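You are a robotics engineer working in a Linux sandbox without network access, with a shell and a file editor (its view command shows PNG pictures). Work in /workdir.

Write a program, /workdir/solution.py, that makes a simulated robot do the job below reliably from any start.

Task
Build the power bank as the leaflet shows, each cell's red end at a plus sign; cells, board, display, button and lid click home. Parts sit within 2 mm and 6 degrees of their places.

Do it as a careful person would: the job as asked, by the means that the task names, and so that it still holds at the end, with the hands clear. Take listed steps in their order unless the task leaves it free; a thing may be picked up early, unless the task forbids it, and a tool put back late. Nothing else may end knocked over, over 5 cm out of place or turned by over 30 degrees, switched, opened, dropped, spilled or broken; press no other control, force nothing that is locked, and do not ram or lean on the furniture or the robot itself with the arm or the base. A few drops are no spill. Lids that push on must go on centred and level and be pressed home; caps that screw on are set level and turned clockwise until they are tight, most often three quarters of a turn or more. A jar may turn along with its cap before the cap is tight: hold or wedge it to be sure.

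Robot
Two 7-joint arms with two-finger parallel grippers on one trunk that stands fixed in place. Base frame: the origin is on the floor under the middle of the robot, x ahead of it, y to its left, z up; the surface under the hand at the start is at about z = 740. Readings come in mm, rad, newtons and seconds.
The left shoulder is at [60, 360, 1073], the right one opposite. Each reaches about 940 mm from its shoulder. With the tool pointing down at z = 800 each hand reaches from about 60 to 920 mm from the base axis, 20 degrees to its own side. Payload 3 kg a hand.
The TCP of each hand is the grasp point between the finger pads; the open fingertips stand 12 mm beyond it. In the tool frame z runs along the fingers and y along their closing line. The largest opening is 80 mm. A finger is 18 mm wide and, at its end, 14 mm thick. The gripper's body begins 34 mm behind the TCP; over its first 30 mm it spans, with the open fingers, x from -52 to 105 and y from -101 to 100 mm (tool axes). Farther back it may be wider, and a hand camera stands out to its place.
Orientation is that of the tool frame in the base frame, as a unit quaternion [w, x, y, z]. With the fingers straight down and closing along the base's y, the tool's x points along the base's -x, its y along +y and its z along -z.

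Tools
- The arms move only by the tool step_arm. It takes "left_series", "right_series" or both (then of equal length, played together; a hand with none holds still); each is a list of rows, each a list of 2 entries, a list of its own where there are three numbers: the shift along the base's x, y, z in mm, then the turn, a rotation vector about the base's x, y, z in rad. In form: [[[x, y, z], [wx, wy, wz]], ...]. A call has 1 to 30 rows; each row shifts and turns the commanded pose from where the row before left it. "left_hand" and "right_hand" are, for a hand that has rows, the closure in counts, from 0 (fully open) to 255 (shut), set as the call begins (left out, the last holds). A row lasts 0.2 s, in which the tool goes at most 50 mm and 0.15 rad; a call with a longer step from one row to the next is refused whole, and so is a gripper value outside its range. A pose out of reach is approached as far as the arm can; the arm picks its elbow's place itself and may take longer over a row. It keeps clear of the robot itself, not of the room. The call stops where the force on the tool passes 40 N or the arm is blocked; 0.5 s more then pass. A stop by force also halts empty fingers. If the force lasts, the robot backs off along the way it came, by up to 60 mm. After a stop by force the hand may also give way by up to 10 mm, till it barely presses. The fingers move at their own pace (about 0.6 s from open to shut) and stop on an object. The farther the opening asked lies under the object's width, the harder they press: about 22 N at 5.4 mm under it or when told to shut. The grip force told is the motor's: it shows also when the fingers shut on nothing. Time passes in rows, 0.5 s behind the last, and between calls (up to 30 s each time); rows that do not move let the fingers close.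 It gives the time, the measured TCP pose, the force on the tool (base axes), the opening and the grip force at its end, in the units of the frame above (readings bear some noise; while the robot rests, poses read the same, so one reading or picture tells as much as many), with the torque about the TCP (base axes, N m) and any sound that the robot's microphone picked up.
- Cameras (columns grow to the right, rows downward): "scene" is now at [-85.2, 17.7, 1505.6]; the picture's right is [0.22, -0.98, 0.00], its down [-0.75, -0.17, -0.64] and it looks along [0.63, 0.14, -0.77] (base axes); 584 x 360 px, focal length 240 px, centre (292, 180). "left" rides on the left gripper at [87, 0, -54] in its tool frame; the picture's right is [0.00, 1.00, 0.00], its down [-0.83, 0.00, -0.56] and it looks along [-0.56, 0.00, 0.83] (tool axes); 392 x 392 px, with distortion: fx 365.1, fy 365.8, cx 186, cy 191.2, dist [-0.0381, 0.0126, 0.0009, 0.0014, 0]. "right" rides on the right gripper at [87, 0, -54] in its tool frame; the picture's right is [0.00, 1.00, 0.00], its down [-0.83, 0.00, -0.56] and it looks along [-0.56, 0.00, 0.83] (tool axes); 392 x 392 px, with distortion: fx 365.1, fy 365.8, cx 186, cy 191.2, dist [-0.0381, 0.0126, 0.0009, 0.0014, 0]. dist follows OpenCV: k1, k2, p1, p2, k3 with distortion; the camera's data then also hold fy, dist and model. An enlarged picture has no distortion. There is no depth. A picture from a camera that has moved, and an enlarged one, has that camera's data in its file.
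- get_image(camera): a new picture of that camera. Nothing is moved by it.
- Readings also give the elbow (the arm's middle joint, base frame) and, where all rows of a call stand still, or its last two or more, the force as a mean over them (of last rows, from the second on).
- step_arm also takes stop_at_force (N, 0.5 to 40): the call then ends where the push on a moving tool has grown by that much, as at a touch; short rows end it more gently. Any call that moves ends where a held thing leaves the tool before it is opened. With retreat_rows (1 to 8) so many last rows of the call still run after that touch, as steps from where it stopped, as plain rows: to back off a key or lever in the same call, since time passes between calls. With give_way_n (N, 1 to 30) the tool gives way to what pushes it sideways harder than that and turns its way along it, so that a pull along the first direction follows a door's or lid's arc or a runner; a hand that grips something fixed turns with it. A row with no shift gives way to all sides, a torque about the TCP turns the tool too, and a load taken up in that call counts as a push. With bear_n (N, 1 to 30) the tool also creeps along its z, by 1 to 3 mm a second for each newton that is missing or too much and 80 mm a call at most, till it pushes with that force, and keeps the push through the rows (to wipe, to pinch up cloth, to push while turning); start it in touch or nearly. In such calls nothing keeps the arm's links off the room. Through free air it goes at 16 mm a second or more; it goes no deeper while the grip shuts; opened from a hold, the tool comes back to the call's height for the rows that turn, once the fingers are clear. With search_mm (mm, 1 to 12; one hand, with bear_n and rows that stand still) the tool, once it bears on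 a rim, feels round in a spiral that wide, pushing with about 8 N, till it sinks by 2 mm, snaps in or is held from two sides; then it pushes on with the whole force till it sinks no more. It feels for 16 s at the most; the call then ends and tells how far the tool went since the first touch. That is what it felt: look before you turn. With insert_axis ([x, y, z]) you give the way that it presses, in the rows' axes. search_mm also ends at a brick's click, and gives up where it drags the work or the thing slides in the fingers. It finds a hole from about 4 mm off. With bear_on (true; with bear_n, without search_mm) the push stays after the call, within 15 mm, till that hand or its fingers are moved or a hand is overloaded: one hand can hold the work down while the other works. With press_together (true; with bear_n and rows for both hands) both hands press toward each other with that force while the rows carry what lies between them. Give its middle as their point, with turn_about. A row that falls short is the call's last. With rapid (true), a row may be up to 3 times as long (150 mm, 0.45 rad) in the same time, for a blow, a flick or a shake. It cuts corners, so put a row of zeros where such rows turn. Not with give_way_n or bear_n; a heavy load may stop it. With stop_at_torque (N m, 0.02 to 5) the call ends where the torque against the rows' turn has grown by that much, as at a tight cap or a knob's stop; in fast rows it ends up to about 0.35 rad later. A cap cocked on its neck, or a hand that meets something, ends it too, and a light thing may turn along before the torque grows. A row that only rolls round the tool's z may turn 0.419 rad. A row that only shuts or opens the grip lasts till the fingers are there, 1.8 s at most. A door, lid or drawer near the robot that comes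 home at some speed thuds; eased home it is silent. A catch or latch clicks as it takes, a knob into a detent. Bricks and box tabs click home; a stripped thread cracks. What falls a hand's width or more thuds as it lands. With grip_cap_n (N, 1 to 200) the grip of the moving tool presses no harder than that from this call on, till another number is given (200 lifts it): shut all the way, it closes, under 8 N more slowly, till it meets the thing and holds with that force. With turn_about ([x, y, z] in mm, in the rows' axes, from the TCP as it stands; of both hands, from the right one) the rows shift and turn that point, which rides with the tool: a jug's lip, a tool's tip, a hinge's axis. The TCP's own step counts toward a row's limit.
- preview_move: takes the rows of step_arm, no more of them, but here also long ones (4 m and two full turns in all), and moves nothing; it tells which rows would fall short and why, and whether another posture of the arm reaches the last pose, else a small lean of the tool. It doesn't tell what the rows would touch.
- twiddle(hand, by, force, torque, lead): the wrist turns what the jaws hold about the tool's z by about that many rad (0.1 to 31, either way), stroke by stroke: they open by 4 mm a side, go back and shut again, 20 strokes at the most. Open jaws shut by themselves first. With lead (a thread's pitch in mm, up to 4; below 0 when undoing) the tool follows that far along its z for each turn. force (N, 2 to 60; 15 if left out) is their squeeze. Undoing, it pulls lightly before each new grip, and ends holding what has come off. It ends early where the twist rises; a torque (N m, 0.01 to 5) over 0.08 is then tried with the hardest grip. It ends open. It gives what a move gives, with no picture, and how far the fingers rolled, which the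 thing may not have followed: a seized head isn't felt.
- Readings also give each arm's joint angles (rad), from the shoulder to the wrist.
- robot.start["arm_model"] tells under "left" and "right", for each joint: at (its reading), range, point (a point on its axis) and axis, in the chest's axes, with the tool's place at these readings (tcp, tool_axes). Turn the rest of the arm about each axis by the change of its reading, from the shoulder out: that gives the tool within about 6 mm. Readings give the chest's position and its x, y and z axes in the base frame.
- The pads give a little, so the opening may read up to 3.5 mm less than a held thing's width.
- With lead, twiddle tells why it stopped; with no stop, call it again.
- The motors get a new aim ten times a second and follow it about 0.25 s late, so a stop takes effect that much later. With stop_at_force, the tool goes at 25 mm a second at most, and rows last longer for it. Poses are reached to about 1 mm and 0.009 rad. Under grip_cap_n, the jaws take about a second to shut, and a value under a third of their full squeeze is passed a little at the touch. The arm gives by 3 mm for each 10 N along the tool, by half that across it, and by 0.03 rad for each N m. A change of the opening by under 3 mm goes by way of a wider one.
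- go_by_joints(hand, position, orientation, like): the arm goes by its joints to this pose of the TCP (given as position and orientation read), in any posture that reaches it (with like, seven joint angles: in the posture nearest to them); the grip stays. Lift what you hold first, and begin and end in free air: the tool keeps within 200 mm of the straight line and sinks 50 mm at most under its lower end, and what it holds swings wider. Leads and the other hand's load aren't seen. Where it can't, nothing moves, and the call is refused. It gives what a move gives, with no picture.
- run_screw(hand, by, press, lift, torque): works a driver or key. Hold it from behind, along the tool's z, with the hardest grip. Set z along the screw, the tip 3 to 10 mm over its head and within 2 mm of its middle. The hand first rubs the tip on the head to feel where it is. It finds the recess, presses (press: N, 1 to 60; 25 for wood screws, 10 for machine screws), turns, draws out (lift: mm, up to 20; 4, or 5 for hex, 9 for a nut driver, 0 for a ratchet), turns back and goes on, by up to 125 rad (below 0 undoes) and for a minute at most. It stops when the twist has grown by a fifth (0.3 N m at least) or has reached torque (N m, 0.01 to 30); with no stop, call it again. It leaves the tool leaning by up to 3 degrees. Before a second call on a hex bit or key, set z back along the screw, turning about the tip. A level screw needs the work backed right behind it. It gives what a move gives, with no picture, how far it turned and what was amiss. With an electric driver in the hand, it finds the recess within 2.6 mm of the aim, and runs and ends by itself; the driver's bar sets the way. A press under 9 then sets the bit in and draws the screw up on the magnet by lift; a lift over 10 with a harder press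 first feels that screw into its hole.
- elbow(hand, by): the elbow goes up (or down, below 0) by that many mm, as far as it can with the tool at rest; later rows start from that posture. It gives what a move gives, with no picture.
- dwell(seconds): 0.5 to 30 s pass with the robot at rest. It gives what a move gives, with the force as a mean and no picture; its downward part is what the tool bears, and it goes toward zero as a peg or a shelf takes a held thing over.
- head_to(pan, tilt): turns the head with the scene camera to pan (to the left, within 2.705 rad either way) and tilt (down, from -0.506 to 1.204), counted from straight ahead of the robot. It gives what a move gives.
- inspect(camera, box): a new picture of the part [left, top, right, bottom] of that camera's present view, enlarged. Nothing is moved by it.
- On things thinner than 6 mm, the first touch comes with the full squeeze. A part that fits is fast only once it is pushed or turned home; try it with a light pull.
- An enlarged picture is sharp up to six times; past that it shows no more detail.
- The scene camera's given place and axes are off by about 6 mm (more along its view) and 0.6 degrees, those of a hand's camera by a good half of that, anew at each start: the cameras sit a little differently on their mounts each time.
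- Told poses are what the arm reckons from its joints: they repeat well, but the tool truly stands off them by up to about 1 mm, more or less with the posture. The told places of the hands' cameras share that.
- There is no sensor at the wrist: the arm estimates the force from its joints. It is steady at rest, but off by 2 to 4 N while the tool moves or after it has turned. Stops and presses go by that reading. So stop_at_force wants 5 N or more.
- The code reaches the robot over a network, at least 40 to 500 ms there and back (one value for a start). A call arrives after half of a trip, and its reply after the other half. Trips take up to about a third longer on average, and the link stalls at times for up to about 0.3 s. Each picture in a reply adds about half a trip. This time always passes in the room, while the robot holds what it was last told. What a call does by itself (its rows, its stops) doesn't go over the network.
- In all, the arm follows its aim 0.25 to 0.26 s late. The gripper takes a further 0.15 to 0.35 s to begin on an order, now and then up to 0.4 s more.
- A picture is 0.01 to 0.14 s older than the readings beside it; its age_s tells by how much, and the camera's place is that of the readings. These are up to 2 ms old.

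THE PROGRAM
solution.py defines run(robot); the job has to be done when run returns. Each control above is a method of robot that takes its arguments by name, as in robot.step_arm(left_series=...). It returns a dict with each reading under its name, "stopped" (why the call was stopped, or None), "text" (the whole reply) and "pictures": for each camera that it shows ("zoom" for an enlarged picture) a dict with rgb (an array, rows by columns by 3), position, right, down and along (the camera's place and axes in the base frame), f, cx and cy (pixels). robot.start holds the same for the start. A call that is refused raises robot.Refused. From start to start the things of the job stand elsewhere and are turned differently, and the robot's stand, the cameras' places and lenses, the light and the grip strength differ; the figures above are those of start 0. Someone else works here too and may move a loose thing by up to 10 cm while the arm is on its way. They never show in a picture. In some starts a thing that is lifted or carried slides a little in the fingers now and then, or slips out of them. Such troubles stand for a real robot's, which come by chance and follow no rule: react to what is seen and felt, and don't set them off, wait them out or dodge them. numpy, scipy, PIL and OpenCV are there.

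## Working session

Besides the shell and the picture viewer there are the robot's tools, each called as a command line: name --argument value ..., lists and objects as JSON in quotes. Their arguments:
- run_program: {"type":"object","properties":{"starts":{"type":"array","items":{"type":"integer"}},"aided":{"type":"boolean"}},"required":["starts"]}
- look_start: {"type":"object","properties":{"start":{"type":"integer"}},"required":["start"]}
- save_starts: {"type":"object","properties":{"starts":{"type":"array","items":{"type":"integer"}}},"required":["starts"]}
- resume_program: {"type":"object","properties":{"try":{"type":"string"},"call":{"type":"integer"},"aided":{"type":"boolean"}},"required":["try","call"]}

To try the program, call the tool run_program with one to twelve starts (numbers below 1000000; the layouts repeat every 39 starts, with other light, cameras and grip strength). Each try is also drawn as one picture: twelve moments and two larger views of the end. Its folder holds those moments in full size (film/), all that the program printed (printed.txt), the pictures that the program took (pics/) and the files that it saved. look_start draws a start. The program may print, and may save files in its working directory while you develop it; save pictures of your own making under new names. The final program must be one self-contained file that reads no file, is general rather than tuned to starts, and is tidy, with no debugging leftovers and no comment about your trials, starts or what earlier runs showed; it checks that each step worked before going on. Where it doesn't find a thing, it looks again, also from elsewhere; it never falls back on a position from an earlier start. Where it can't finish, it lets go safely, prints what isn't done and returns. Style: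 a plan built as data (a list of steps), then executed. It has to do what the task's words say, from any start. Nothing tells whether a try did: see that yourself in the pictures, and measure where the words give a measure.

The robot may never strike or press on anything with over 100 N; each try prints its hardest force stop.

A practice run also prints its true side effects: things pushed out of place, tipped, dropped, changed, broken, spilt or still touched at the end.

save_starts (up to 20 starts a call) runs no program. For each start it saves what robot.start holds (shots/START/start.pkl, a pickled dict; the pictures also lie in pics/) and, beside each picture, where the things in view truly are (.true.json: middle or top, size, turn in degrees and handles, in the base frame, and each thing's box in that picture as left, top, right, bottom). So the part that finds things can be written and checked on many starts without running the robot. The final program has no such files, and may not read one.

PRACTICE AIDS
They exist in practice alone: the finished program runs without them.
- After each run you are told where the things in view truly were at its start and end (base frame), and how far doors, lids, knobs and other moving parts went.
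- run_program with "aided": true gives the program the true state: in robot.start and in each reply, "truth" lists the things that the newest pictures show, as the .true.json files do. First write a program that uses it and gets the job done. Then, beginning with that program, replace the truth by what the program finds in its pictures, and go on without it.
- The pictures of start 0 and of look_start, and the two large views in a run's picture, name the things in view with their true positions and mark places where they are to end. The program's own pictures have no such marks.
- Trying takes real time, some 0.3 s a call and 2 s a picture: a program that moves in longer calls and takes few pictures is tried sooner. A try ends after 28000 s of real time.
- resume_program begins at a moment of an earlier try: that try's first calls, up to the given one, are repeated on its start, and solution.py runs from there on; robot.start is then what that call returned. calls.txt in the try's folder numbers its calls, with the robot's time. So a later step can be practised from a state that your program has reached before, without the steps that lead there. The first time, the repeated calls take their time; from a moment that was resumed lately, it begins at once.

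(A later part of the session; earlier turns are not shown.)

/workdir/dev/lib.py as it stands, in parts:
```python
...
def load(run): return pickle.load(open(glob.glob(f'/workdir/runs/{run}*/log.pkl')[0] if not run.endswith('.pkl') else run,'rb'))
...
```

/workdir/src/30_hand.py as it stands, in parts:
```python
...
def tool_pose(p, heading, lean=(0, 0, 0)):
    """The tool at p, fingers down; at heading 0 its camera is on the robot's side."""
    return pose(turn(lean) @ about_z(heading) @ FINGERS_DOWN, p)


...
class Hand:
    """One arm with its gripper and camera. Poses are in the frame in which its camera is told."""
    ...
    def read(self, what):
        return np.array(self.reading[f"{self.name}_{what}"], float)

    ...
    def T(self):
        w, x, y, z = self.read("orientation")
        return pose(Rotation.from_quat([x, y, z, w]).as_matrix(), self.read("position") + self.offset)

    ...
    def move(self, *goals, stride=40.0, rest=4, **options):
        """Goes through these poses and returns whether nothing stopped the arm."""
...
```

```bash
cd /workdir; cat src/10_core.py
```

```text
# ---------------------------------------------------------------- poses

UP = np.array([0.0, 0.0, 1.0])


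def turn(rotvec):
    return Rotation.from_rotvec(np.asarray(rotvec, float)).as_matrix()


def rotvec(R):
    return Rotation.from_matrix(R[:3, :3]).as_rotvec()


def about_z(degrees):
    return turn([0, 0, np.radians(degrees)])


def pose(R=None, p=(0, 0, 0)):
    T = np.eye(4)
    if R is not None:
        T[:3, :3] = R
    T[:3, 3] = p
    return T


def flat(x, y, z, yaw=0.0):
    return pose(about_z(yaw), (x, y, z))


def inverse(T):
    return pose(T[:3, :3].T, -T[:3, :3].T @ T[:3, 3])


def apply(T, points):
    return np.asarray(points, float) @ T[:3, :3].T + T[:3, 3]


def shifted(T, by):
    return pose(T[:3, :3], T[:3, 3] + np.asarray(by, float))


def yaw_of(T):
    return np.degrees(np.arctan2(T[1, 0], T[0, 0]))


def wrap(degrees, period=360.0):
    return (degrees + period / 2) % period - period / 2


def unit(v):
    v = np.asarray(v, float)
    return v / np.maximum(np.linalg.norm(v, axis=-1, keepdims=True), 1e-9)


def angle_between(A, B):
    return np.degrees(np.linalg.norm(rotvec(A[:3, :3] @ B[:3, :3].T)))


def distance(A, B):
    return np.linalg.norm(A[:3, 3] - B[:3, 3])


def nudged(T, step, pivot):
    """T after a turn step[3:] about the pivot and a shift step[:3]."""
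    R = turn(step[3:])
    return pose(R @ T[:3, :3], R @ (T[:3, 3] - pivot) + pivot + step[:3])


def doubt(shift, tilt, axes=np.eye(3)):
    """Six columns that tell how far a pose may be off: shift mm along, tilt degrees about these axes."""
    columns = np.zeros((6, 6))
    columns[:3, :3], columns[3:, 3:] = axes[:3, :3] * shift, axes[:3, :3] * np.radians(tilt)
    return columns


def spread_out(points, places):
    """These points as they lie at each of many places, given as x, y, z, yaw."""
    turns = Rotation.from_euler("z", places[:, 3:], degrees=True).as_matrix()
    return points @ turns.transpose(0, 2, 1) + places[:, None, :3]


def lattice(spans, pitch):
    """Points that fill a box, its faces included, at most a pitch apart."""
    return np.array(list(product(*[np.linspace(a, b, int(np.ceil(abs(b - a) / pitch)) + 1) for a, b in spans])))


# ---------------------------------------------------------------- shapes

class Shape:
    """A part as a camera meets it: short pieces of edge, spots of colour, and the solids that hide them."""

    def __init__(self, piece=4.0):
        self.piece = piece
        self.ends = np.zeros((0, 2, 3))
        self.blocks = []
        self.rods = []
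        self.outlines = []
        self.spots = {}

    def line(self, a, b):
        a, b = np.array(a, float), np.array(b, float)
        count = int(np.linalg.norm(b - a) / self.piece + 0.87) or 1
        stops = a + np.linspace(0, 1, count + 1)[:, None] * (b - a)
        self.ends = np.concatenate([self.ends, np.stack([stops[:-1], stops[1:]], 1)])

    def loop(self, points):
        for a, b in zip(points, np.roll(points, -1, axis=0)):
            self.line(a, b)

    def patch(self, axis, at, span_a, span_b):
        """The rim of a rectangle that lies square to this axis."""
        (a0, a1), (b0, b1) = span_a, span_b
        self.loop([np.insert([float(a), b], axis, at) for a, b in ((a0, b0), (a1, b0), (a1, b1), (a0, b1))])

    def ring(self, axis, at, centre, radius, count=20):
        angles = np.arange(count) * 2 * np.pi / count
        rim = np.c_[np.cos(angles), np.sin(angles)] * radius / np.cos(np.pi / count) ** 0.67 + centre
        points = np.insert(rim, axis, at, axis=1)
        self.ends = np.concatenate([self.ends, np.stack([points, np.roll(points, -1, axis=0)], 1)])

    def block(self, xs, ys, zs, edges=""):
        """A solid box; edges names those to be fitted: t(op), b(ottom), u(pright)."""
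        self.blocks.append(np.sort([xs, ys, zs], axis=1).T)
        if "t" in edges:
            self.patch(2, zs[1], xs, ys)
        if "b" in edges:
            self.patch(2, zs[0], xs, ys)
        if "u" in edges:
            for x, y in product(xs, ys):
                self.line((x, y, zs[0]), (x, y, zs[1]))

    def rod(self, axis, span, centre, radius, outline=None):
        """A solid cylinder; outline is the stretch of it whose two contour lines are fitted."""
        self.rods.append((axis, span, np.array(centre, float), radius))
        if outline:
            self.outlines.append((axis, outline, np.array(centre, float), radius))

    def dab(self, colour, points, normals):
        """Spots of a colour; the length of a normal is the area that its spot stands for."""
        self.spots[colour] = np.r_[self.spots.get(colour, np.zeros((0, 6))), np.c_[points, normals]]

    def paint(self, colour, xs, ys, zs, pitch, faces="xyz"):
        """Colours those faces of a box that lie square to the named axes."""
        spans = np.sort([xs, ys, zs], axis=1)
        counts = np.maximum(np.rint(np.ptp(spans, axis=1) / pitch), 1).astype(int)
        cell = np.ptp(spans, axis=1) / counts
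        for axis, end in product(("xyz".index(face) for face in faces), (0, 1)):
            stops = [[span[end]] if k == axis else span[0] + (np.arange(counts[k]) + 0.5) * cell[k] for k, span in enumerate(spans)]
            points = np.array(list(product(*stops)))
            self.dab(colour, points, np.tile(np.eye(3)[axis] * (2 * end - 1) * np.delete(cell, axis).prod(), (len(points), 1)))

    def paint_round(self, colour, axis, span, radius, rings):
        """Colours the side of a cylinder that lies round this axis."""
        step = (span[1] - span[0]) / rings
        for k in range(rings):
            angles = (np.arange(9) + k / 2) * 2 * np.pi / 9
            outward = np.insert(np.c_[np.cos(angles), np.sin(angles)], axis, 0, axis=1)
            self.dab(colour, outward * radius + np.eye(3)[axis] * (span[0] + (k + 0.5) * step), outward * step * radius * 0.7)

    def with_part(self, part, T):
        """This shape with another set into it at T, square to its axes."""
        whole = deepcopy(self)
        for colour, spots in whole.spots.items():
            whole.spots[colour] = spots[~part.hides(apply(inverse(T), spots[:, :3]), 1e4 * UP, 1.0)]
        whole.ends = np.concatenate([whole.ends, part.ends + T[:3, 3]])
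        whole.blocks += [block + T[:3, 3] for block in part.blocks]
        for mine, its in ((whole.rods, part.rods), (whole.outlines, part.outlines)):
            mine += [(axis, np.add(span, T[axis, 3]), centre + np.delete(T[:3, 3], axis), radius) for axis, span, centre, radius in its]
        for colour, spots in part.spots.items():
            upward = spots[unit(spots[:, 3:])[:, 2] > 0.5]
            whole.dab(colour, apply(T, upward[:, :3]), upward[:, 3:])
        return whole

    def edges(self, eye):
        """All pieces of edge for an eye at this point of the part's frame."""
        contours = Shape(self.piece)
        for axis, (start, end), centre, radius in self.outlines:
            to_eye = np.delete(eye, axis) - centre
            half = np.arccos(min(1.0, radius / max(np.linalg.norm(to_eye), 1e-6)))
            for angle in np.arctan2(to_eye[1], to_eye[0]) + np.array([half, -half]):
                rim = centre + radius * np.array([np.cos(angle), np.sin(angle)])
                contours.line(np.insert(rim, axis, start), np.insert(rim, axis, end))
        return np.concatenate([self.ends, contours.ends])

    def hides(self, points, eye, margin):
        """Which points lie behind the solids (grown by margin) as seen from the eye."""
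        way = eye - points
        way[np.abs(way) < 1e-9] = 1e-9
        hidden = np.zeros(len(points), bool)
        for low, high in self.blocks:
            grown = np.maximum(margin, (low - high) / 2 + 0.02)
            a, b = (low - grown - points) / way, (high + grown - points) / way
            enter, leave = np.minimum(a, b).max(1), np.maximum(a, b).min(1)
            hidden |= (enter < leave) & (leave > 0) & (enter < 1)
        for axis, (start, end), centre, radius in self.rods:
            p, d = np.delete(points, axis, 1) - centre, np.delete(way, axis, 1)
            dd, pd = (d * d).sum(1), (p * d).sum(1)
            gap = pd ** 2 - dd * ((p * p).sum(1) - (radius + margin) ** 2)
            root = np.sqrt(np.maximum(gap, 0))
            a, b = (start - margin - points[:, axis]) / way[:, axis], (end + margin - points[:, axis]) / way[:, axis]
            enter = np.maximum((-pd - root) / dd, np.minimum(a, b))
            leave = np.minimum((-pd + root) / dd, np.maximum(a, b))
            hidden |= (gap > 0) & (enter < leave) & (leave > 0) & (enter < 1)
        return hidden

    def corners(self):
        """The corners of the box round all solids."""
        rods = [np.insert(np.add.outer([-radius, radius], centre), axis, span, axis=1) for axis, span, centre, radius in self.rods]
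        points = np.concatenate(self.blocks + rods)
        return np.array(list(product(*zip(points.min(0), points.max(0)))))

    def middle(self):
        return self.corners().mean(0)


# ---------------------------------------------------------------- pictures

class View:
    """A picture without distortion, its camera's pose, and what is known to stand in front."""

    def __init__(self, picture, correction=np.eye(4)):
        self.f, self.centre = float(picture["f"]), np.array([picture["cx"], picture["cy"]], float)
        self.rgb = np.asarray(picture["rgb"])
        if picture.get("dist") is not None:
            lens = np.array([[self.f, 0, self.centre[0]], [0, picture["fy"], self.centre[1]], [0, 0, 1]])
            ideal = np.array([[self.f, 0, self.centre[0]], [0, self.f, self.centre[1]], [0, 0, 1]])
            self.rgb = cv2.undistort(self.rgb, lens, np.asarray(picture["dist"], float), None, ideal)
        self.size = np.array(self.rgb.shape[1::-1])
        u, _, v = np.linalg.svd(np.array([picture["right"], picture["down"], picture["along"]], float).T)
        self.told = pose(u @ v, picture["position"])
        self.T = self.told @ correction
        self.hiders = []
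        self.smooth = cv2.GaussianBlur(self.rgb.astype(np.float32), (0, 0), 0.8)

    @property
    def eye(self):
        return self.T[:3, 3]

    def depth(self, points):
        return (np.asarray(points, float) - self.eye) @ self.T[:3, 2]

    def project(self, points):
        q = (np.asarray(points, float) - self.eye) @ self.T[:3, :3]
        return self.centre + self.f * q[..., :2] / np.maximum(q[..., 2:], 1e-3)

    def rays(self, pixels):
        xy = (np.asarray(pixels, float) - self.centre) / self.f
        return np.concatenate([xy, np.ones_like(xy[..., :1])], -1) @ self.T[:3, :3].T

    def on_level(self, pixels, z):
        rays = self.rays(pixels)
        return self.eye + rays * (z - self.eye[2]) / np.minimum(rays[..., 2:], -1e-3)

    def within(self, pixels, border=2):
        return ((pixels >= border) & (pixels <= self.size - 1 - border)).all(-1)

    def sample(self, pixels):
        grid = np.asarray(pixels, np.float32).reshape(len(pixels), -1, 2)
        values = cv2.remap(self.smooth, grid, None, cv2.INTER_LINEAR, borderMode=cv2.BORDER_REPLICATE)
        return values.reshape(pixels.shape[:-1] + (3,))

    def shows(self, points):
        """Whether all these points lie in the picture, with nothing known in front of them."""
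        return self.sees(points, Shape(), np.eye(4)).all()

    def doubt(self, T, across, deep, tilt):
        """The doubt of a pose that this view gave: it is least sure along the line of sight."""
        columns, ray = doubt((across, across, 0), tilt), self.eye - T[:3, 3]
        columns[:3, 2] = ray / ray[2] * deep
        return columns

    def sees(self, points, shape, T, others=()):
        """Which points on a part (its shape at pose T) show in the picture."""
        seen = self.within(self.project(points)) & (self.depth(points) > 20)
        for solid, place, margin in [(shape, T, -0.12)] + [(s, P, 0.3) for s, P in [*self.hiders, *others]]:
            back = inverse(place)
            seen[seen] = ~solid.hides(apply(back, points[seen]), apply(back, self.eye), margin)
        return seen


# ---------------------------------------------------------------- fitting shapes to pictures

class Probes:
    """The visible pieces of a shape in one view, with the steps in colour found across each."""

    def __init__(self, view, shape, T, others=()):
        self.view = view
        ends = shape.edges(apply(inverse(T), view.eye))
        inner = ends.mean(1, keepdims=True) + 0.8 * (ends - ends.mean(1, keepdims=True))
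        world = apply(T, inner)
        pixels = view.project(world)
        keep = view.sees(world.reshape(-1, 3), shape, T, others).reshape(-1, 2).all(1)
        keep &= np.linalg.norm(pixels[:, 1] - pixels[:, 0], axis=1) > 1.5
        self.points, self.pixels = world[keep].mean(1), pixels[keep]
        along = unit(self.pixels[:, 1] - self.pixels[:, 0])
        self.normal = np.c_[-along[:, 1], along[:, 0]]
        self.scale = view.f / view.depth(self.points)

    def slopes(self, pivot):
        """Pixels that each piece moves across itself for each of the six steps of nudged."""
        view = self.view
        q = (self.points - view.eye) @ view.T[:3, :3]
        across = np.c_[self.normal, -(self.normal * q[:, :2]).sum(1) / q[:, 2]] * self.scale[:, None]
        across = across @ view.T[:3, :3].T
        return np.c_[across, np.cross(self.points - pivot, across)]

    def scan(self, reach):
        """Strength (0 to 1) and exact offset of the colour steps within reach pixels of each piece."""
        offsets = np.arange(-reach - 2, reach + 3)
        share = np.linspace(0, 1, 7)[None, :, None]
        spine = self.pixels[:, :1] + share * (self.pixels[:, 1:] - self.pixels[:, :1])
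        grid = spine[:, :, None] + offsets[:, None] * self.normal[:, None, None]
        profile = self.view.sample(grid).mean(1)
        step = np.linalg.norm(profile[:, 2:] - profile[:, :-2], axis=2)
        step *= self.view.within(grid[:, 3, 1:-1], 1)
        left, mid, right = step[:, :-2], step[:, 1:-1], step[:, 2:]
        contrast = mid / (profile[:, 2:-2].mean(2) + 25)
        strength = np.where((mid > left) & (mid >= right), contrast ** 2 / (contrast ** 2 + 0.09 ** 2), 0)
        exact = offsets[2:-2] + np.clip(0.5 * (right - left) / np.maximum(2 * mid - left - right, 1e-6), -0.5, 0.5)
        return strength, exact

    def nearest(self, tolerance):
        """Offset in mm and weight of the step that best continues each piece."""
        width = np.maximum(tolerance * self.scale, 1.0)[:, None]
        strength, exact = self.scan(int(2.5 * width.max()) + 1)
        merit = strength * np.exp(-0.5 * (exact / width) ** 2)
        best = np.arange(len(merit)), merit.argmax(1)
        return exact[best] / self.scale, merit[best]


def search(probes, slopes, rng):
    """The step, in units of the doubt, that lays most pieces onto colour steps; by annealed sampling."""
    reach = int(np.clip(2.5 * np.percentile(np.linalg.norm(slopes, axis=1), 90), 6, 110))
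    slopes = slopes.astype(np.float32)
    peaks = probes.scan(reach)[0].astype(np.float32)
    if len(peaks) > 320:
        some = rng.choice(len(peaks), 320, replace=False)
        slopes, peaks = slopes[some], peaks[some]
    starts = np.arange(len(peaks)) * peaks.shape[1]
    pool, width, size = np.zeros((1, 6)), max(1.5, reach / 14), 1.0
    for level in range(6):
        field = peaks.copy()
        for k in range(1, int(2.5 * width) + 1):
            faded = peaks * np.exp(-0.5 * (k / width) ** 2)
            field[:, k:] = np.maximum(field[:, k:], faded[:, :-k])
            field[:, :-k] = np.maximum(field[:, :-k], faded[:, k:])
        field -= 0.5 * field.mean(1, keepdims=True)
        field[:, [0, -1]] = 0
        count = 4000 if level == 0 else 1500
        trials = np.r_[pool, pool[rng.integers(len(pool), size=count)] + rng.normal(size=(count, 6)) * size]
        cells = np.clip(np.rint(trials.astype(np.float32) @ slopes.T) + reach, 0, 2 * reach).astype(np.int32)
        merit = field.ravel()[cells + starts].mean(1) - 0.002 * (trials ** 2).sum(1)
        pool = trials[np.argsort(-merit)[:(40, 24, 12, 6, 3, 1)[level]]]
        width, size = max(1.2, width * 0.7), size * (0.3 if level == 0 else 0.55)
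    return pool[0]


class Fit(NamedTuple):
    T: np.ndarray
    support: float


def fit(shape, guess, view, columns, others=()):
    """Fits a shape's edges to a view. The support (0 to 1) is that of the worse of its x and y."""
    pivot, rng = apply(guess, shape.middle()), np.random.default_rng(0)
    T, total = guess, np.zeros(6)
    for share, tolerance in ((1.0, 0), (0.25, 0), (0, 0.3), (0, 0.25), (0, 0.2), (0, 0.2)):
        probes = Probes(view, shape, T, others)
        if len(probes.points) < 6:
            return Fit(guess, 0.0)
        slopes = probes.slopes(pivot + (columns @ total)[:3])
        if share:
            total = total + share * search(probes, slopes @ columns * share, rng)
        else:
            offset, weight = probes.nearest(tolerance)
            moves = slopes @ columns / probes.scale[:, None]
            weighted = moves.T * weight / 0.25 ** 2
            total = total + np.linalg.solve(weighted @ moves + np.eye(6), weighted @ offset - total)
        T = nudged(guess, columns @ total, pivot)
    telling = (slopes[:, :3] @ T[:3, :2] / probes.scale[:, None]) ** 2
    return Fit(T, float((weight @ telling / (telling.sum(0) + 0.3)).min()))
```

```bash
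cd /workdir; cat src/20_shapes.py src/25_finding.py
```

```text
# ---------------------------------------------------------------- the kit (mm, z = 0 at a part's underside)

FLOOR = 1.57
CHANNEL = 11.11
PLUS_MARKS = (-25.87, 44.74)
MINUS_MARKS = (-74.02, -3.36)
CELL_RADIUS = 9.19
SOCKET = (-3.6, 6.1)
SWITCH = (-3.6, -13.05)
SIDES = (-1, 1)


def case_shape():
    s = Shape(6.0)
    s.block((-92, 92), (-24.3, 24.3), (0, FLOOR))
    long, wide = 4.03, 0.93
    arm = np.array([(long, -wide), (long, wide), (wide, wide)])
    cross = np.concatenate([arm @ about_z(a)[:2, :2].T for a in (0, 90, 180, 270)])
    for k in SIDES:
        s.block((-92, 92), (k * 20.67, k * 24.37), (0, 9))
        s.block((-92, 92), (k * 20.67, k * 21.98), (9, 10.9), "t")
        s.line((-92, k * 24.37, 9), (92, k * 24.37, 9))
        s.line((-92, k * 21.98, 9), (92, k * 21.98, 9))
        for x in (-92, 92):
            s.line((x, k * 24.37, FLOOR), (x, k * 24.37, 9))
            s.line((x, k * 21.98, 9), (x, k * 24.37, 9))
        s.block((k * 91.2, k * 92.0), (-18.3, 18.3), (FLOOR, 5.73))
        s.line((k * 92.0, -18.3, 5.73), (k * 92.0, 18.3, 5.73))
        for x in MINUS_MARKS:
            s.patch(2, FLOOR, (x - wide, x + wide), (k * CHANNEL - long, k * CHANNEL + long))
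        for x in PLUS_MARKS:
            s.loop([(x + a, k * CHANNEL + b, FLOOR) for a, b in cross])
        for x in (61, 79):
            s.ring(2, 5.58, (x, k * 15), 2.56, 10)
            s.rod(2, (FLOOR, 5.58), (x, k * 15), 2.56)
        s.block((55.7, 84.4), (k * 19.3, k * 20.67), (FLOOR, 7.5))
    for xs in ((-84.97, -83.02), (53.81, 55.77)):
        s.block(xs, (-20.57, 20.57), (FLOOR, 14.38), "t")
    for xs in ((-83.02, -16.81), (-12.36, 53.81)):
        s.block(xs, (-1.51, 1.51), (FLOOR, 10.9), "t")
    s.block((83.4, 84.51), (-19.3, 19.3), (FLOOR, 8.16))
    s.line((84.51, -19.3, 8.16), (84.51, 19.3, 8.16))
    s.paint("cream", (-92, 92), (-24.3, 24.3), (0, 8), 12)
    return s


def paint_plate(s, colour, half, height, above, beside):
    """Colours a plate's rim, and its faces above and beside what is set into them."""
    s.paint(colour, (-half, half), (-20.3, 20.3), (0, height), 3.5, "yz")
    s.paint(colour, (-half, half), (-20.3, 20.3), (above, height), 3.5, "x")
    for k in SIDES:
        s.paint(colour, (-half, half), (k * beside, k * 20.3), (3, above), 3.5, "x")


def bridge_shape():
    s = Shape(3.5)
    s.block((-1.81, 1.81), (-20.26, 20.26), (0, 16.15), "tbu")
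    for x, y in product((-1.86, 1.86), (-CHANNEL, CHANNEL)):
        s.ring(0, x, (y, 8.27), 4.6, 14)
    paint_plate(s, "yellow", 1.81, 16.15, 13.2, 16.2)
    return s


def torch_shape():
    s = Shape(3.5)
    s.block((-2.3, 2.3), (-20.26, 20.26), (0, 18.05), "tbu")
    for k in SIDES:
        s.ring(0, k * 2.4, (0, 8.85), 6.6, 16)
        s.ring(0, k * 2.45, (0, 8.85), 3.6, 12)
    paint_plate(s, "orange", 2.3, 18.05, 15.6, 7.5)
    return s


def port_shape():
    s = Shape(3.5)
    s.block((-2.3, 2.3), (-20.26, 20.26), (0, 18.05), "tbu")
    for j, k in product(SIDES, SIDES):
        s.patch(0, j * 2.37, (k * 2.64, k * 16.45), (4.82, 10.41))
        s.patch(0, j * 2.38, (k * 3.45, k * 15.65), (5.69, 9.85))
    paint_plate(s, "black", 2.3, 18.05, 11.0, 17.0)
    for k in SIDES:
        s.paint("blue", (-2.3, 2.3), (k * 4, k * 15), (6.5, 9.0), 3, "x")
    return s


def cell_shape():
    """The cell lies along x about its middle, the red end toward +x."""
    s = Shape(5.0)
    s.rod(0, (-31.97, 31.97), (0, 0), 8.73)
    s.rod(0, (-31.5, 31.5), (0, 0), CELL_RADIUS, (-31, 31))
    s.ring(0, 24.12, (0, 0), CELL_RADIUS, 24)
    for x in (-31.97, 31.97):
        s.ring(0, x, (0, 0), 8.73, 24)
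    s.paint_round("red", 0, (24.12, 31.97), CELL_RADIUS, 3)
    s.paint_round("green", 0, (-31.97, 24.12), CELL_RADIUS, 8)
    return s


def board_shape():
    s = Shape(3.5)
    s.block((-12.97, 12.97), (-19.03, 19.03), (0.1, 1.0), "tb")
    xs, ys = (-11.99, 4.78), (-5.57, 17.89)
    s.block(xs, ys, (1.0, 9.3), "bu")
    s.patch(2, 11.1, xs, ys)
    for x in (xs[0], xs[1] - 0.8):
        s.block((x, x + 0.8), ys, (9.3, 11.1))
    for y in (ys[0], ys[1] - 0.8):
        s.block(xs, (y, y + 0.8), (9.3, 11.1))
    for k in range(-4, 5):
        s.ring(2, 9.3, (SOCKET[0], SOCKET[1] + 2 * k), 0.69, 4)
    s.block((SWITCH[0] - 3.89, SWITCH[0] + 3.89), (SWITCH[1] - 3.89, SWITCH[1] + 3.89), (1.0, 8.85), "tu")
    s.rod(2, (8.85, 13), SWITCH, 1.81, (8.85, 10.8))
    for k in SIDES:
        s.block((5.93, 12.97), (k * 3.12, k * 15.88), (1.0, 6.68), "tu")
    s.paint("blue", (-12.97, 12.97), (-19.03, 19.03), (0.1, 1.0), 2.6, "z")
    s.paint("black", xs, ys, (1.0, 11.1), 4.2)
    for k in SIDES:
        s.paint("light", (5.93, 12.97), (k * 3.12, k * 15.88), (1.0, 6.68), 4, "z")
    return s


def display_shape():
    s = Shape(3.0)
    s.block((-6.9, 6.9), (-10.45, 10.45), (0, 5.0), "tbu")
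    s.patch(2, 5.0, (-6.03, 6.03), (-9.55, 9.55))
    for k in (-1.5, -0.5, 0.5, 1.5):
        s.patch(2, 5.0, (-3.6, 3.6), (k * 4.05 - 1.41, k * 4.05 + 1.41))
    s.paint("lime", (-3.6, 3.6), (-7.5, 7.5), (4.0, 5.0), 2, "z")
    s.paint("light", (-6.9, 6.9), (-10.45, 10.45), (1.5, 5.0), 2, "xy")
    return s


def button_shape():
    s = Shape(2.5)
    s.rod(2, (0, 8.9), (0, 0), 5.18, (0.7, 8.5))
    s.rod(2, (0, 9.7), (0, 0), 4.42)
    s.ring(2, 9.7, (0, 0), 4.42, 16)
    s.ring(2, 0, (0, 0), 5.18, 16)
    s.paint_round("red", 2, (0, 9.7), 5.18, 3)
    s.paint("red", (-4.2, 4.2), (-4.2, 4.2), (0, 9.7), 2.8, "z")
    return s


def lid_shape():
    s = Shape(6.0)
    s.block((-91.95, 91.95), (-24.12, 24.12), (11.5, 13.5), "t")
    for k in SIDES:
        s.block((-91.95, 91.95), (k * 22.2, k * 24.12), (0, 13.5))
        s.line((-91.95, k * 24.12, 0), (91.95, k * 24.12, 0))
        for x in (-91.95, 91.95):
            s.line((x, k * 24.12, 0), (x, k * 24.12, 13.5))
    s.ring(2, 13.5, (66.37, SWITCH[1]), 5.71, 16)
    s.patch(2, 13.5, (59.93, 72.81), (-3.96, 15.94))
    s.paint("dark", (-91.95, 91.95), (-24.12, 24.12), (0, 13.5), 12)
    return s


def finger_shape(opening):
    """Both fingers in the tool frame, with the edges that the hand's own camera sees on them."""
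    s = Shape(3.0)
    for k in SIDES:
        def y(outward):
            return k * (opening / 2 + outward)
        s.block((-9, 8.8), (y(-0.6), y(14.3)), (-5.5, 9.8))
        s.block((-6, 6), (y(-0.6), y(14.3)), (9.8, 12))
        s.block((-11, 11), (y(7), y(22)), (-34, -5.5))
        s.line((8.8, y(9.45), -5), (8.8, y(9.45), 8))
        s.line((8.8, y(14.3), -5), (8.8, y(14.3), 8))
        s.line((8.8, y(1), 9.75), (8.8, y(13), 9.75))
        s.line((8.8, y(1), -5.35), (8.8, y(7.5), -5.35))
    return s
# ---------------------------------------------------------------- finding things by their colours

TABLE = 740.0

# Against the mat: log red/green, log blue/green, how far both may be off, least and most log brightness.
COLOURS = {
    "mat": (0.0, 0.0, 0.15, -1.3, 0.8),
    "green": (-0.42, -0.28, 0.28, -1.0, 0.8),
    "red": (1.35, 0.0, 0.48, -1.2, 0.7),
    "yellow": (0.57, -0.7, 0.33, -0.8, 0.9),
    "orange": (0.95, -0.45, 0.24, -0.8, 0.9),
    "blue": (0.05, 0.45, 0.27, -1.2, 0.4),
    "cream": (0.42, 0.03, 0.07, -0.3, 1.2),
    "light": (0.36, 0.06, 0.14, -0.1, 1.2),
    "dark": (0.33, 0.16, 0.15, -2.5, 0.28),
    "black": (0.34, 0.12, 0.22, -2.5, -0.35),
    "lime": (0.1, -0.12, 0.085, -0.35, 0.9),
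}


def read_colours(view):
    """Gives the view a map (0 to 1) for each colour, and one of where nothing known stands in front."""
    height, width = view.rgb.shape[:2]
    pixels = np.dstack(np.meshgrid(np.arange(0, width, 4), np.arange(0, height, 4))).astype(float)
    points = view.on_level(pixels.reshape(-1, 2), TABLE)
    hidden = np.zeros(len(points), bool)
    for solid, place in view.hiders:
        hidden |= solid.hides(apply(inverse(place), points), apply(inverse(place), view.eye), 1.5)
    view.open = cv2.resize(np.float32(~hidden).reshape(pixels.shape[:2]), (width, height), interpolation=cv2.INTER_NEAREST)
    logs = np.log(view.smooth + 4)
    tone = np.dstack([logs[..., 0] - logs[..., 1], logs[..., 2] - logs[..., 1], logs.mean(2)])
    mat = np.array([-0.4, -0.1, 4.4], np.float32)
    for radius in (0.25, 0.1, 0.07):
        near = (np.linalg.norm(tone[..., :2] - mat[:2], axis=2) < radius) & (tone[..., 2] > 3.4)
        mat = np.median(tone[near], 0) if near.sum() > 200 else mat
    red, blue, bright = np.moveaxis(tone - mat, 2, 0)
    view.colours = {
        name: np.exp(-0.7 * (np.hypot(red - r, blue - b) / off) ** 4) * view.open
        * np.clip(np.minimum(bright - least, most - bright) / 0.15 + 0.5, 0, 1)
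        for name, (r, b, off, least, most) in COLOURS.items()}
    return view


def strike_out(view, shape, T, colours=("red", "green", "blue")):
    """Takes a known part's telling colours off the view's maps, so that no other part is seen in them."""
    for colour in set(colours) & set(shape.spots):
        points, areas = apply(T, shape.spots[colour][:, :3]), np.linalg.norm(shape.spots[colour][:, 3:], axis=1)
        radii = (0.7 * np.sqrt(areas) + 1) * view.f / np.maximum(view.depth(points), 50)
        for (u, v), radius in zip(np.clip(view.project(points), -1e3, 1e4), radii):
            cv2.circle(view.colours[colour], (round(u), round(v)), round(radius), 0, -1)


def pick_values(image, pixels):
    """An image's values at these pixels, 0 outside of it."""
    grid = np.asarray(pixels, np.float32).reshape(len(pixels), -1, 2)
    return cv2.remap(image, grid, None, cv2.INTER_LINEAR).reshape(pixels.shape[:-1])


class Bench:
    """The table from above: where its mat lies bare, and where the leaflets rise from it."""

    PITCH = 4.0
    XS, YS = np.arange(280, 1004, PITCH), np.arange(-620, 704, PITCH)
    POINTS = np.dstack([*np.meshgrid(XS, YS, indexing="ij"), np.full((len(XS), len(YS)), TABLE)])
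    LEAFLET_SLOPE, LEAFLET_HEIGHT = 0.36, 280.0
    SIDE_ROOM = 120.0

    def __init__(self, views):
        mat, cream = (np.any([self.map_of(view, colour) for view in views], 0) for colour in ("mat", "cream"))
        mat = ndimage.binary_opening(mat)
        paper = cream & ~ndimage.maximum_filter1d(mat, 20, axis=0, mode="constant", origin=-10)
        paper[-1] = True
        self.foot = ndimage.grey_closing(self.XS[paper.argmax(0)] - self.PITCH, 52, mode="nearest")
        self.foot = ndimage.minimum_filter1d(self.foot, 7)
        patches = ndimage.label(mat & (self.XS[:, None] < self.foot))[0]
        self.bare = patches == np.bincount(patches[patches > 0], minlength=2).argmax()
        self.front, self.left = self.XS[self.bare.any(1).argmax()], self.YS[::-1][self.bare.any(0)[::-1].argmax()]
        self.extent = self.outline(self.POINTS[self.bare], 0)

    def map_of(self, view, colour):
        return pick_values(view.colours[colour], view.project(self.POINTS)) > 0.6

    def note(self, view):
        self.bare |= self.map_of(view, "mat") & self.extent

    def cells(self, points):
        return (points[..., :2] - [self.XS[0], self.YS[0]]) / self.PITCH

    def outline(self, points, grown):
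        """The cells within the hull of these points, and so many more round it."""
        hull = cv2.convexHull(np.int32(np.rint(self.cells(points)[:, ::-1])))
        return cv2.dilate(cv2.fillConvexPoly(np.zeros(self.bare.shape, np.uint8), hull, 1), None, iterations=grown) > 0

    def room_at(self, points, taken, freed):
        """How far these points lie within bare mat, with the hulls of some points taken and of some freed."""
        bare = self.bare.copy()
        for corners in freed:
            bare |= self.outline(corners, 3) & self.extent
        for corners in taken:
            bare &= ~self.outline(corners, 0)
        room = ndimage.distance_transform_edt(bare) * self.PITCH
        return ndimage.map_coordinates(room, np.moveaxis(self.cells(points), -1, 0), order=1)

    def wall_gap(self, points):
        """How far these points stay in front of the leaflets, and clear of the room's side."""
        height = points[..., 2] - TABLE
        face = np.interp(points[..., 1], self.YS, self.foot) + height * self.LEAFLET_SLOPE
        ahead = np.maximum(face - points[..., 0], height - self.LEAFLET_HEIGHT)
        return np.minimum(ahead, self.left + self.SIDE_ROOM - points[..., 1])

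    def nearest_foot(self, y0, y1, beside):
        """The least x of the leaflets' foot between these two y and so far beside them."""
        return self.foot[np.abs(self.YS - (y0 + y1) / 2) < abs(y1 - y0) / 2 + beside].min()

    def holds(self, points):
        return (points[..., 0] > self.front - 25) & (self.wall_gap(points) > 0)


class Pattern:
    """A shape's colours as it rests on the table, and a halo round it that lacks its first colour."""

    def __init__(self, shape, rest):
        corners = apply(rest, shape.corners())
        low, high = corners.min(0), corners.max(0)
        self.rest = shifted(rest, -np.r_[(low + high)[:2] / 2, low[2]])
        self.size = np.linalg.norm((high - low)[:2])
        self.key, self.spots = next(iter(shape.spots)), {}
        for colour, spots in shape.spots.items():
            outward, above = unit(spots[:, 3:]), rest[2, :3]
            covered = shape.hides(spots[:, :3] + 0.5 * outward, 1e4 * above, -0.2) & (outward @ above > 0.5)
            spots = spots[~covered & (outward @ above > -0.5)]
            if len(spots):
                self.spots[colour] = apply(self.rest, spots[:, :3]), spots[:, 3:] @ rest[:3, :3].T
        half = (high - low) / 2 + 2.5 + 0.45 * (high - low)[2]
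        halo = Shape(half[:2].sum() / 7)
        halo.patch(2, (high - low)[2] / 2, (-half[0], half[0]), (-half[1], half[1]))
        self.halo = halo.ends.mean(1)

    def merit(self, places, view):
        """How well (1 at most) the view shows this pattern at each of these places."""
        toward = spread_out((view.eye - places[:, :3])[:, None], places * [0, 0, 0, -1])[:, 0]

        def values(points, colour):
            pixels = view.project(spread_out(points, places))
            return pick_values(view.colours[colour], pixels), pick_values(view.open, pixels)

        shares, weights = [], []
        for colour, (points, normals) in self.spots.items():
            area = np.maximum(unit(toward) @ normals.T, 0) + 1e-9
            found, shown = values(points, colour)
            shares.append(np.average(1.25 * found - 0.25 * shown, axis=1, weights=area))
            weights.append(area.sum(1) ** 0.3)
        found, shown = values(self.halo, self.key)
        return np.average(shares, axis=0, weights=weights) - found.sum(1) / np.maximum(shown.sum(1), 4)

    def seeds(self, view, bench, rng):
        """Places that set a spot of the first colour on a pixel of that colour, lone patches favoured."""
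        key = np.float32(view.colours[self.key] > 0.5)
        window = int(1.5 * self.size * view.f / (view.eye[2] - TABLE)) | 1
        rows, columns = np.nonzero(key)
        pixels = np.c_[columns, rows]
        chance = bench.holds(view.on_level(pixels, TABLE + 8)) / (cv2.blur(key, (window, window))[rows, columns] + 0.004)
        count = int(min(600 * chance.sum() / window ** 2, 4000))
        if count == 0:
            return np.zeros((0, 4))
        pixels = pixels[rng.choice(len(pixels), count, p=chance / chance.sum())]
        spots = rng.choice(self.spots[self.key][0], count)
        yaws, levels = rng.uniform(-180, 180, count), TABLE + np.maximum(rng.uniform(-7, 14, count), 0)
        offsets = Rotation.from_euler("z", yaws[:, None], degrees=True).apply(spots)
        return np.c_[view.on_level(pixels, (levels + spots[:, 2])[:, None]) - offsets, yaws]

    def find(self, view, bench, most):
        """The best places for this pattern that lie apart, as fits with their merit for support."""
        rng = np.random.default_rng(0)
        places = self.seeds(view, bench, rng)
        if not len(places):
            return []
        merit = self.merit(places, view)
        spread = np.array([0.07 * self.size, 0.07 * self.size, 4, 16])
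        for count, tries in ((6 * most + 12, 30), (3 * most + 6, 50), (2 * most + 3, 80), (most + 2, 80), (most + 1, 80)):
            places = places[self.apart(places, merit, count, 45)]
            steps = rng.normal(size=(len(places), tries, 4)) * spread
            steps[:, 0] = 0
            steps[..., 2] = np.clip(steps[..., 2], TABLE - places[:, 2:3], TABLE + 24 - places[:, 2:3])
            rays = view.eye - places[:, None, :3]
            steps[..., :2] += rays[..., :2] / rays[..., 2:] * steps[..., 2:3]
            trials = places[:, None] + steps
            merits = self.merit(trials.reshape(-1, 4), view).reshape(-1, tries) - 0.002 * (trials[..., 2] - TABLE)
            places, merit, spread = trials[np.arange(len(places)), merits.argmax(1)], merits.max(1), spread * 0.6
        merit *= bench.holds(places[:, :3])
        return [Fit(flat(*places[k]) @ self.rest, float(merit[k])) for k in self.apart(places, merit, most, 180)]

    def apart(self, places, merit, count, degrees):
        """The best few places, of which no two are both near and turned alike."""
        chosen, left = [], np.argsort(-merit)
        while len(left) and len(chosen) < count:
            chosen.append(left[0])
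            away = places[left] - places[left[0]]
            left = left[(np.linalg.norm(away[:, :2], axis=1) > min(0.25 * self.size, 40)) | (np.abs(wrap(away[:, 3])) > degrees)]
        return chosen
```

```bash
cd /workdir; cat dev/debug.py dev/plantest.py dev/tr.sh dev/ed.py dev/build.sh dev/lib.py dev/show.py
```

```text
# ---------------------------------------------------------------- development hooks
import pickle, traceback, sys, time
LOG=[]; OUT=[]; STATE={'truth':{}}
def fmt(x):
    if isinstance(x,np.ndarray): return '['+' '.join(f'{v:.2f}' if abs(v)<100 else f'{v:.1f}' for v in x.ravel())+']'
    if isinstance(x,(float,np.floating)): return f'{x:.2f}'
    if isinstance(x,(tuple,list)): return '('+' '.join(fmt(v) for v in x)+')'
    return str(x)
def say(*a): OUT.append(' '.join(fmt(x) for x in a))
def six(T):
    R=about_z(-yaw_of(T))@T[:3,:3]; return np.r_[T[:3,3],np.degrees(rotvec(R))[:2],yaw_of(T)]
def err6(T): return np.r_[T[:3,3],np.degrees(rotvec(T))]
def name_of(shape):
    for k in KINDS:
        if k.shape is shape: return k.name
    return 'case' if len(shape.blocks)>10 else 'fingers'
_fit=fit
def fit(shape,guess,view,columns,others=()):
    f=_fit(shape,guess,view,columns,others); who=sys._getframe(1).f_code.co_name
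    if who=='<genexpr>': who=sys._getframe(2).f_code.co_name
    if not hasattr(view,'idx'): view.idx=-1
    else: LOG[view.idx]['fits'].append(dict(who=who,name=name_of(shape),guess=guess,columns=columns,T=f.T,support=f.support,others=[(name_of(s),T) for s,T in others]))
    say(f'    fit#{view.idx} {who} {name_of(shape)} s={f.support:.2f}',six(f.T),'d',np.r_[apply(f.T,shape.middle())-apply(guess,shape.middle()),angle_between(f.T,guess)]); return f
_look=Hand.look
def look(self,*a,**k):
    v=_look(self,*a,**k); v.idx=len(LOG); b=STATE['b']
    LOG.append(dict(pic=dict(rgb=v.rgb,f=v.f,cx=v.centre[0],cy=v.centre[1],position=v.T[:3,3],right=v.T[:3,0],down=v.T[:3,1],along=v.T[:3,2]),tool=v.tool,opening=self.opening,hand=self.name,who=sys._getframe(1).f_code.co_name,fits=[],seated=sum(1 for _ in STATE['seated']),truth=STATE.get('last')))
    return v
Hand.look=look
_play=Hand.play
def play(self,rows,opening=None,**o):
    r=_play(self,rows,opening,**o); t=self.reading
    extra=[l for l in t['text'].split('\n') if l and not l.startswith(('left','right','chest','head','time','truth'))]
    if extra or t['stopped'] or 'stop_at_force' in o: say('      play t=%.0f'%t['time'],self.T[:3,3],'aim',self.aim[:3,3],'F',self.read('contact_force'),'w',self.opening,(t['stopped'] or '')[:60],[e[:90] for e in extra])
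    return r
Hand.play=play
def trace(cls,name,show):
    f=getattr(cls,name)
    def g(self,*a,**k):
        try: r=f(self,*a,**k)
        except Mishap as m:
            if not getattr(m,'told',0): say('  !!',name,m); m.told=1
            raise
        show(self,r,*a); return r
    setattr(cls,name,g)
_do=Builder.do
def do(self,step): say('=====',step.title,'t=%.0f'%self.hand.reading['time']); return _do(self,step)
Builder.do=do
trace(Hand,'calibrate',lambda s,r: say('  calib',s.name,None if s.correction is None else err6(s.correction)))
trace(Builder,'survey',lambda s,r,*a: say('  survey',*[f"{k.name}:"+','.join(f'{x.support:.2f}@{x.T[0,3]:.0f}/{x.T[1,3]:.0f}' for x in v[:s.scene.loose[k]+1]) for k,v in s.scene.seen.items() if v]))
trace(Builder,'confirm',lambda s,r,k,*a: say('  confirm',k.name,r and r.support))
trace(Builder,'pick',lambda s,r,k,P,c: say('  picked',k.name,c.hand.name,'cost',c.cost,'w',s.hand.opening,'twist',s.hand.twist(s.hand.T)))
trace(Builder,'see_held',lambda s,r,v: say('  inhand',err6(s.held.grip.G@s.held.inside)))
trace(Builder,'refasten',lambda s,r: say('  refastened'))
trace(Builder,'align',lambda s,r,st,g,b: say('  aligned',err6(inverse(s.scene.case@g)@s.hand.T@s.held.inside)))
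trace(Builder,'lower',lambda s,r,g: say('  lowered',err6(inverse(g)@s.hand.T@s.held.inside)))
trace(Scene,'release_height',lambda s,r,*a: say('  release at',r))
trace(Builder,'offset_of',lambda s,r,*a: say('  offset',r,s.hand.heard))
trace(Builder,'press',lambda s,r,*a: say('  pressed',a[1],s.hand.heard))
trace(Builder,'shift',lambda s,r,k,P,c: say('  shifted',k.name,c.cost,c.goal is not None and six(c.goal)))
trace(Builder,'pull',lambda s,r,k,P,c: say('  pulled',k.name,c.cost,six(c.goal)))
trace(Builder,'finish',lambda *a: 0)
trace(Builder,'carry',lambda *a: 0)
trace(Builder,'fetch',lambda *a: 0)
trace(Builder,'locate',lambda *a: 0)
trace(Builder,'travel',lambda *a: 0)
trace(Builder,'settle_case',lambda s,r: say('  case at',six(s.scene.case)))
trace(Builder,'set_in',lambda *a: 0)
trace(Scene,'seat',lambda s,r,st: STATE['seated'].append(st.title))
_survey=Builder.survey
def survey(self,*a):
    _survey(self,*a); sc=self.scene
    if 'bench' not in STATE: STATE['bench']=1; pickle.dump((sc.bench.__dict__,{k.name:[(x.T,x.support) for x in v] for k,v in sc.seen.items()}),open('bench.pkl','wb'))
Builder.survey=survey
class Spy:
    def __init__(s,r): s.r=r
    def __getattr__(s,n):
        f=getattr(s.r,n)
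        if not callable(f) or n=='Refused': return f
        def g(**k):
            r=f(**k)
            if isinstance(r,dict) and r.get('truth'): STATE['last']=r['truth']
            return r
        return g
def run(robot):
    b=STATE['b']=Builder(Spy(robot)); STATE['seated']=[]
    try: b.build()
    except Exception: say(traceback.format_exc()); print(traceback.format_exc()[-600:])
    finally:
        print('seated',len(STATE['seated']),'t=%.0f'%b.hand.reading['time'])
        pickle.dump(LOG,open('log.pkl','wb')); open('trace.txt','w').write('\n'.join(OUT))
import sys,time; sys.path.insert(0,'/workdir/dev')
from lib import *
from layouts import truth
class R: start={'pictures':{'left':0,'right':0},**{f'{h}_orientation':[0,0,1,0] for h in('left','right')},**{f'{h}_position':[0,0,0] for h in('left','right')}}
N={'power bank case':CASE,'power bank lid':LID,'round cell':CELL,'port plate':PORT,'charging board':BOARD,'contact bridge':BRIDGE,'torch plate':TORCH,'charge display':DISPLAY,'button cap':BUTTON}
def scene_of(s):
    T=truth(s); sc=Scene([Hand(R,'right'),Hand(R,'left')]); B=Bench.__new__(Bench); sc.bench=B
    lf=[t for t in T if t['name']=='power bank leaflet']; mb=[t for t in T if t['name']=='small parts board']
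    B.front=mb[0]['centre'][0]-205 if mb else 356; yr=mb[0]['centre'][1]+130 if mb else -260; B.left=yr+730
    lf=lf[0] if lf else dict(centre=[B.front+560,yr+300,0],yaw=-90)
    B.foot=np.where(np.abs(B.YS-lf['centre'][1])<222,lf['centre'][0]-101+(B.YS-lf['centre'][1])*np.tan(np.radians(-90-lf['yaw'])),996)
    B.bare=(B.XS[:,None]>B.front)&(B.XS[:,None]<B.foot)&(B.YS>yr)&(B.YS<B.left); B.extent=B.bare.copy()
    for t in T:
        F=flat(*t['centre'],t['yaw']); B.bare&=~B.outline(apply(F,np.array(list(product(*[(-a/2,a/2) for a in t['size']])))),1)
        if t['name'] in N: k=N[t['name']]; P=F@pose(p=-k.shape.middle()); P[2,3]=max(P[2,3],740); sc.seen[k].append(Fit(P,.9))
    return sc
if __name__=='__main__':
  for s in map(int,sys.argv[1:]):
    sc=scene_of(s); out=[]; t0=time.time()
    if not sc.seen[CASE]: print(s,'nocase'); continue
    sc.case=sc.seen[CASE][0].T; now=sc.awkwardness(CASE,np.array([[*sc.case[:2,3],TABLE,yaw_of(sc.case)]]),sc.case)[0][0]; c=sc.case_move() if now>2.5 else NO_WAY; out.append(f'case {now:.0f}')
    if c.cost<np.inf: out.append(f'w{c.grip.width:.0f}->{c.cost:.1f}@{c.goal[0,3]:.0f},{c.goal[1,3]:.0f}'); sc.case=c.goal
    elif now>2.5: out.append(f'STAYS({len(sc.takings(CASE,sc.case,CASE.moving))},pull {sc.pull(CASE,sc.case).cost:.0f})')
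    for st in PLAN:
        if not sc.seen[st.kind]: continue
        P=min((x.T for x in sc.seen[st.kind]),key=lambda P:sc.direct(st,P).cost); d=sc.direct(st,P)
        if d.cost>8: e=sc.detour(st,P); out.append(f'{st.kind.name[-5:]}:{d.cost:.0f}/{e.cost:.0f}/{sc.pull(st.kind,P).cost:.0f}')
        sc.forget(st.kind,P); sc.loose[st.kind]-=1; sc.bench.bare|=sc.bench.outline(st.kind.corners(P),2)&sc.bench.extent&(P[2,3]<750 and st.kind is CELL)
    print(s,*out,f'{time.time()-t0:.0f}s',end=' | ')
#!/bin/bash
# tr.sh RUN [from-regex]: compact trace
grep -v "fit#\|confirm\|survey\|calib\|release at\|force on the tool changed" /workdir/runs/$1/trace.txt | grep -v "play.*()$" | cut -c1-170 | sed -n "/${2:-.}/,\$p"
def sub(f,a,b,n=1):
    f='/workdir/src/'+f if '/' not in f else f
    s=open(f).read(); assert a in s,(f,a); open(f,'w').write(s.replace(a,b) if n==0 else s.replace(a,b,n))
def between(f,a,b,new):
    f='/workdir/src/'+f if '/' not in f else f
    s=open(f).read(); i=s.index(a); j=s.index(b,i) if b else len(s); open(f,'w').write(s[:i]+new+s[j:])
#!/bin/bash
# usage: build.sh [extra files]  -> solution.py from src/[0-3]* + extras, or all of src when no extras
cd /workdir
python3 - "$@" <<'P'
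import sys,glob
extra=sys.argv[1:]
files=sorted(glob.glob('src/*.py'))
if extra and extra[0]=='--low': files=[f for f in files if f[4] in '0123']; extra=extra[1:]
open('solution.py','w').write('\n\n\n'.join(open(f).read().strip('\n') for f in files+extra)+'\n')
P
python3 -m py_compile solution.py && wc -l solution.py
import sys,pickle,glob
src='\n'.join(open(f).read() for f in sorted(glob.glob('/workdir/src/*.py')))
exec(src)
np.set_printoptions(precision=2,suppress=True,linewidth=200)
def sheet(ims,cols,out='/workdir/tmp/v.png',size=392):
    ims=[cv2.resize(i,(size,int(size*i.shape[0]/i.shape[1])),interpolation=cv2.INTER_AREA) for i in ims]
    h=max(i.shape[0] for i in ims); rows=(len(ims)+cols-1)//cols
    M=np.zeros((rows*h,cols*size,3),np.uint8)
    for k,i in enumerate(ims): M[k//cols*h:k//cols*h+i.shape[0],k%cols*size:(k%cols+1)*size]=i
    cv2.imwrite(out,M)
def load(run): return pickle.load(open(glob.glob(f'/workdir/runs/{run}*/log.pkl')[0] if not run.endswith('.pkl') else run,'rb'))
def view_of(e):
    v=View(e['pic']); v.tool=e['tool']; v.hiders=[(finger_shape(e['opening']),v.tool)] if e['who']!='calibrate' else []; return v
_A={}
def shape_for(name,e):
    if name=='fingers': return finger_shape(e['opening'])
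    if name!='case': return [k for k in KINDS if k.name==name][0].shape
    n=e['seated']
    if n not in _A:
        A=CASE.shape
        for st in PLAN[:n]: A=A.with_part(st.kind.shape,pose(p=st.home))
        _A[n]=A
    return _A[n]
def six(T):
    R=about_z(-yaw_of(T))@T[:3,:3]; return np.r_[T[:3,3],np.degrees(rotvec(R))[:2],yaw_of(T)]
def err6(T): return np.r_[T[:3,3],np.degrees(rotvec(T))]
def draw(v,items,k=2,tag=''):
    im=cv2.resize(v.rgb[...,::-1],None,fx=k,fy=k,interpolation=cv2.INTER_CUBIC)
    for (S,T,oth),col in zip(items,((0,255,255),(255,0,255),(255,255,0),(0,128,255))):
        for a,b in (Probes(v,S,T,oth).pixels+.5)*k-.5: cv2.line(im,tuple(np.int32(a*16)),tuple(np.int32(b*16)),col,1,cv2.LINE_AA,4)
    cv2.putText(im,tag,(5,25),0,.8,(0,255,255),2); return im
def drawn(e,tag='',fits=True):
    last={f['name']:f for f in e['fits']} if fits else {}
    return draw(view_of(e),[(shape_for(n,e),f['T'],[(shape_for(a,e),T) for a,T in f['others']]) for n,f in last.items()],tag=tag+' '+e['who']+' '+' '.join(f"{f['support']:.2f}" for f in last.values()))
# show.py RUN cols size idx... (idx ending in r = raw)
import sys; sys.path.insert(0,'/workdir/dev')
from lib import *
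ims=[]; L=load(sys.argv[1])
for a in sys.argv[4:]:
    if '_' in a: L=load(a); continue
    ims.append(drawn(L[int(a.rstrip('r'))],a,not a.endswith('r')))
sheet(ims,int(sys.argv[2]),size=int(sys.argv[3]))
```

```bash
cd /workdir; cat dev/exp5.py; python3 - <<'P'
import pickle,glob
s=pickle.load(open(sorted(glob.glob('shots/*/start.pkl'))[0],'rb'))
for j in s['arm_model']['left']['joints'] if 'joints' in s['arm_model']['left'] else [s['arm_model']['left']]: print(j)
P
```

```text
def run(robot):
    h=Hand(robot,'left')
    def show(tag): print(tag,np.round(h.T[:3,3]),'elbow',np.round(h.read('elbow')),np.round(h.read('joint angles'),2),(h.reading['stopped'] or '')[:70])
    for p,hd in (((420,400,950),0),((380,400,937),0),((380,400,760),0),((380,300,760),90),((380,300,760),-150),((380,170,760),0),((380,400,880),0),((350,400,950),0),((330,400,950),0),((310,400,950),0),((290,400,950),0),((270,400,950),0)):
        if p[2]<800: p=(p[0],p[1],790)
        ok=h.move(tool_pose(p,hd)); show(hd)
        if not ok: break
{'at': [0.02758, -0.12427, 0.05393, 2.35393, 0.00576, 0.91368, 0.07767], 'range': [[-2.86234, 2.86234], [-1.72788, 1.72788], [-2.86234, 2.86234], [0.10472, 3.03687], [-2.86234, 2.86234], [-0.57596, 3.12414], [-3.64774, 2.07694]], 'point': [[60.0, 360.0, 0.0], [60.0, 360.0, 0.0], [20.8, 361.1, 313.6], [102.4, 354.4, 323.8], [455.5, 326.8, 153.8], [455.5, 326.8, 153.8], [543.0, 320.3, 46.7]], 'axis': [[0.0, 0.0, -1.0], [0.0276, 0.9996, 0.0], [0.1239, -0.0034, -0.9923], [0.081, 0.9967, 0.0067], [-0.7883, 0.06, 0.6124], [0.0775, 0.997, 0.0022], [0.0017, -0.0023, 1.0]], 'slides': [False, False, False, False, False, False, False], 'tcp': [542.8, 320.5, -53.3], 'tool_axes': [[-1.0, 0.0, 0.0017], [0.0, 1.0, 0.0023], [-0.0017, 0.0023, -1.0]]}
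```

```bash
cd /workdir; cat > dev/exp6.py <<'P'
def run(robot):
    L,R=Hand(robot,'left'),Hand(robot,'right')
    def show(h,tag): print(tag,np.round(h.T[:3,3]),'elbow',np.round(h.read('elbow')),np.round(h.read('joint angles'),2),(h.reading['stopped'] or '')[:70])
    for a,b in ((L,R),(R,L)):
        s=a.side
        b.move(tool_pose((500,-250*s,950),0))
        a.move(tool_pose((520,400*s,1000),0),tool_pose((520,400*s,1200),0)); show(a,'park')
        b.reading=a.reading
        for p,hd in (((400,200),0),((400,300),0),((400,400),0),((500,400),0),((600,250),0),((400,300),150),((400,300),-60),((560,200),90)):
            ok=b.move(tool_pose((p[0],p[1]*s,880),hd*s)); show(b,(p,hd))
        b.move(tool_pose((500,-250*s,950),0))
        a.reading=b.reading
        a.move(tool_pose((520,400*s,1000),0))
P
dev/build.sh --low dev/exp6.py
```

```text
951 solution.py
```

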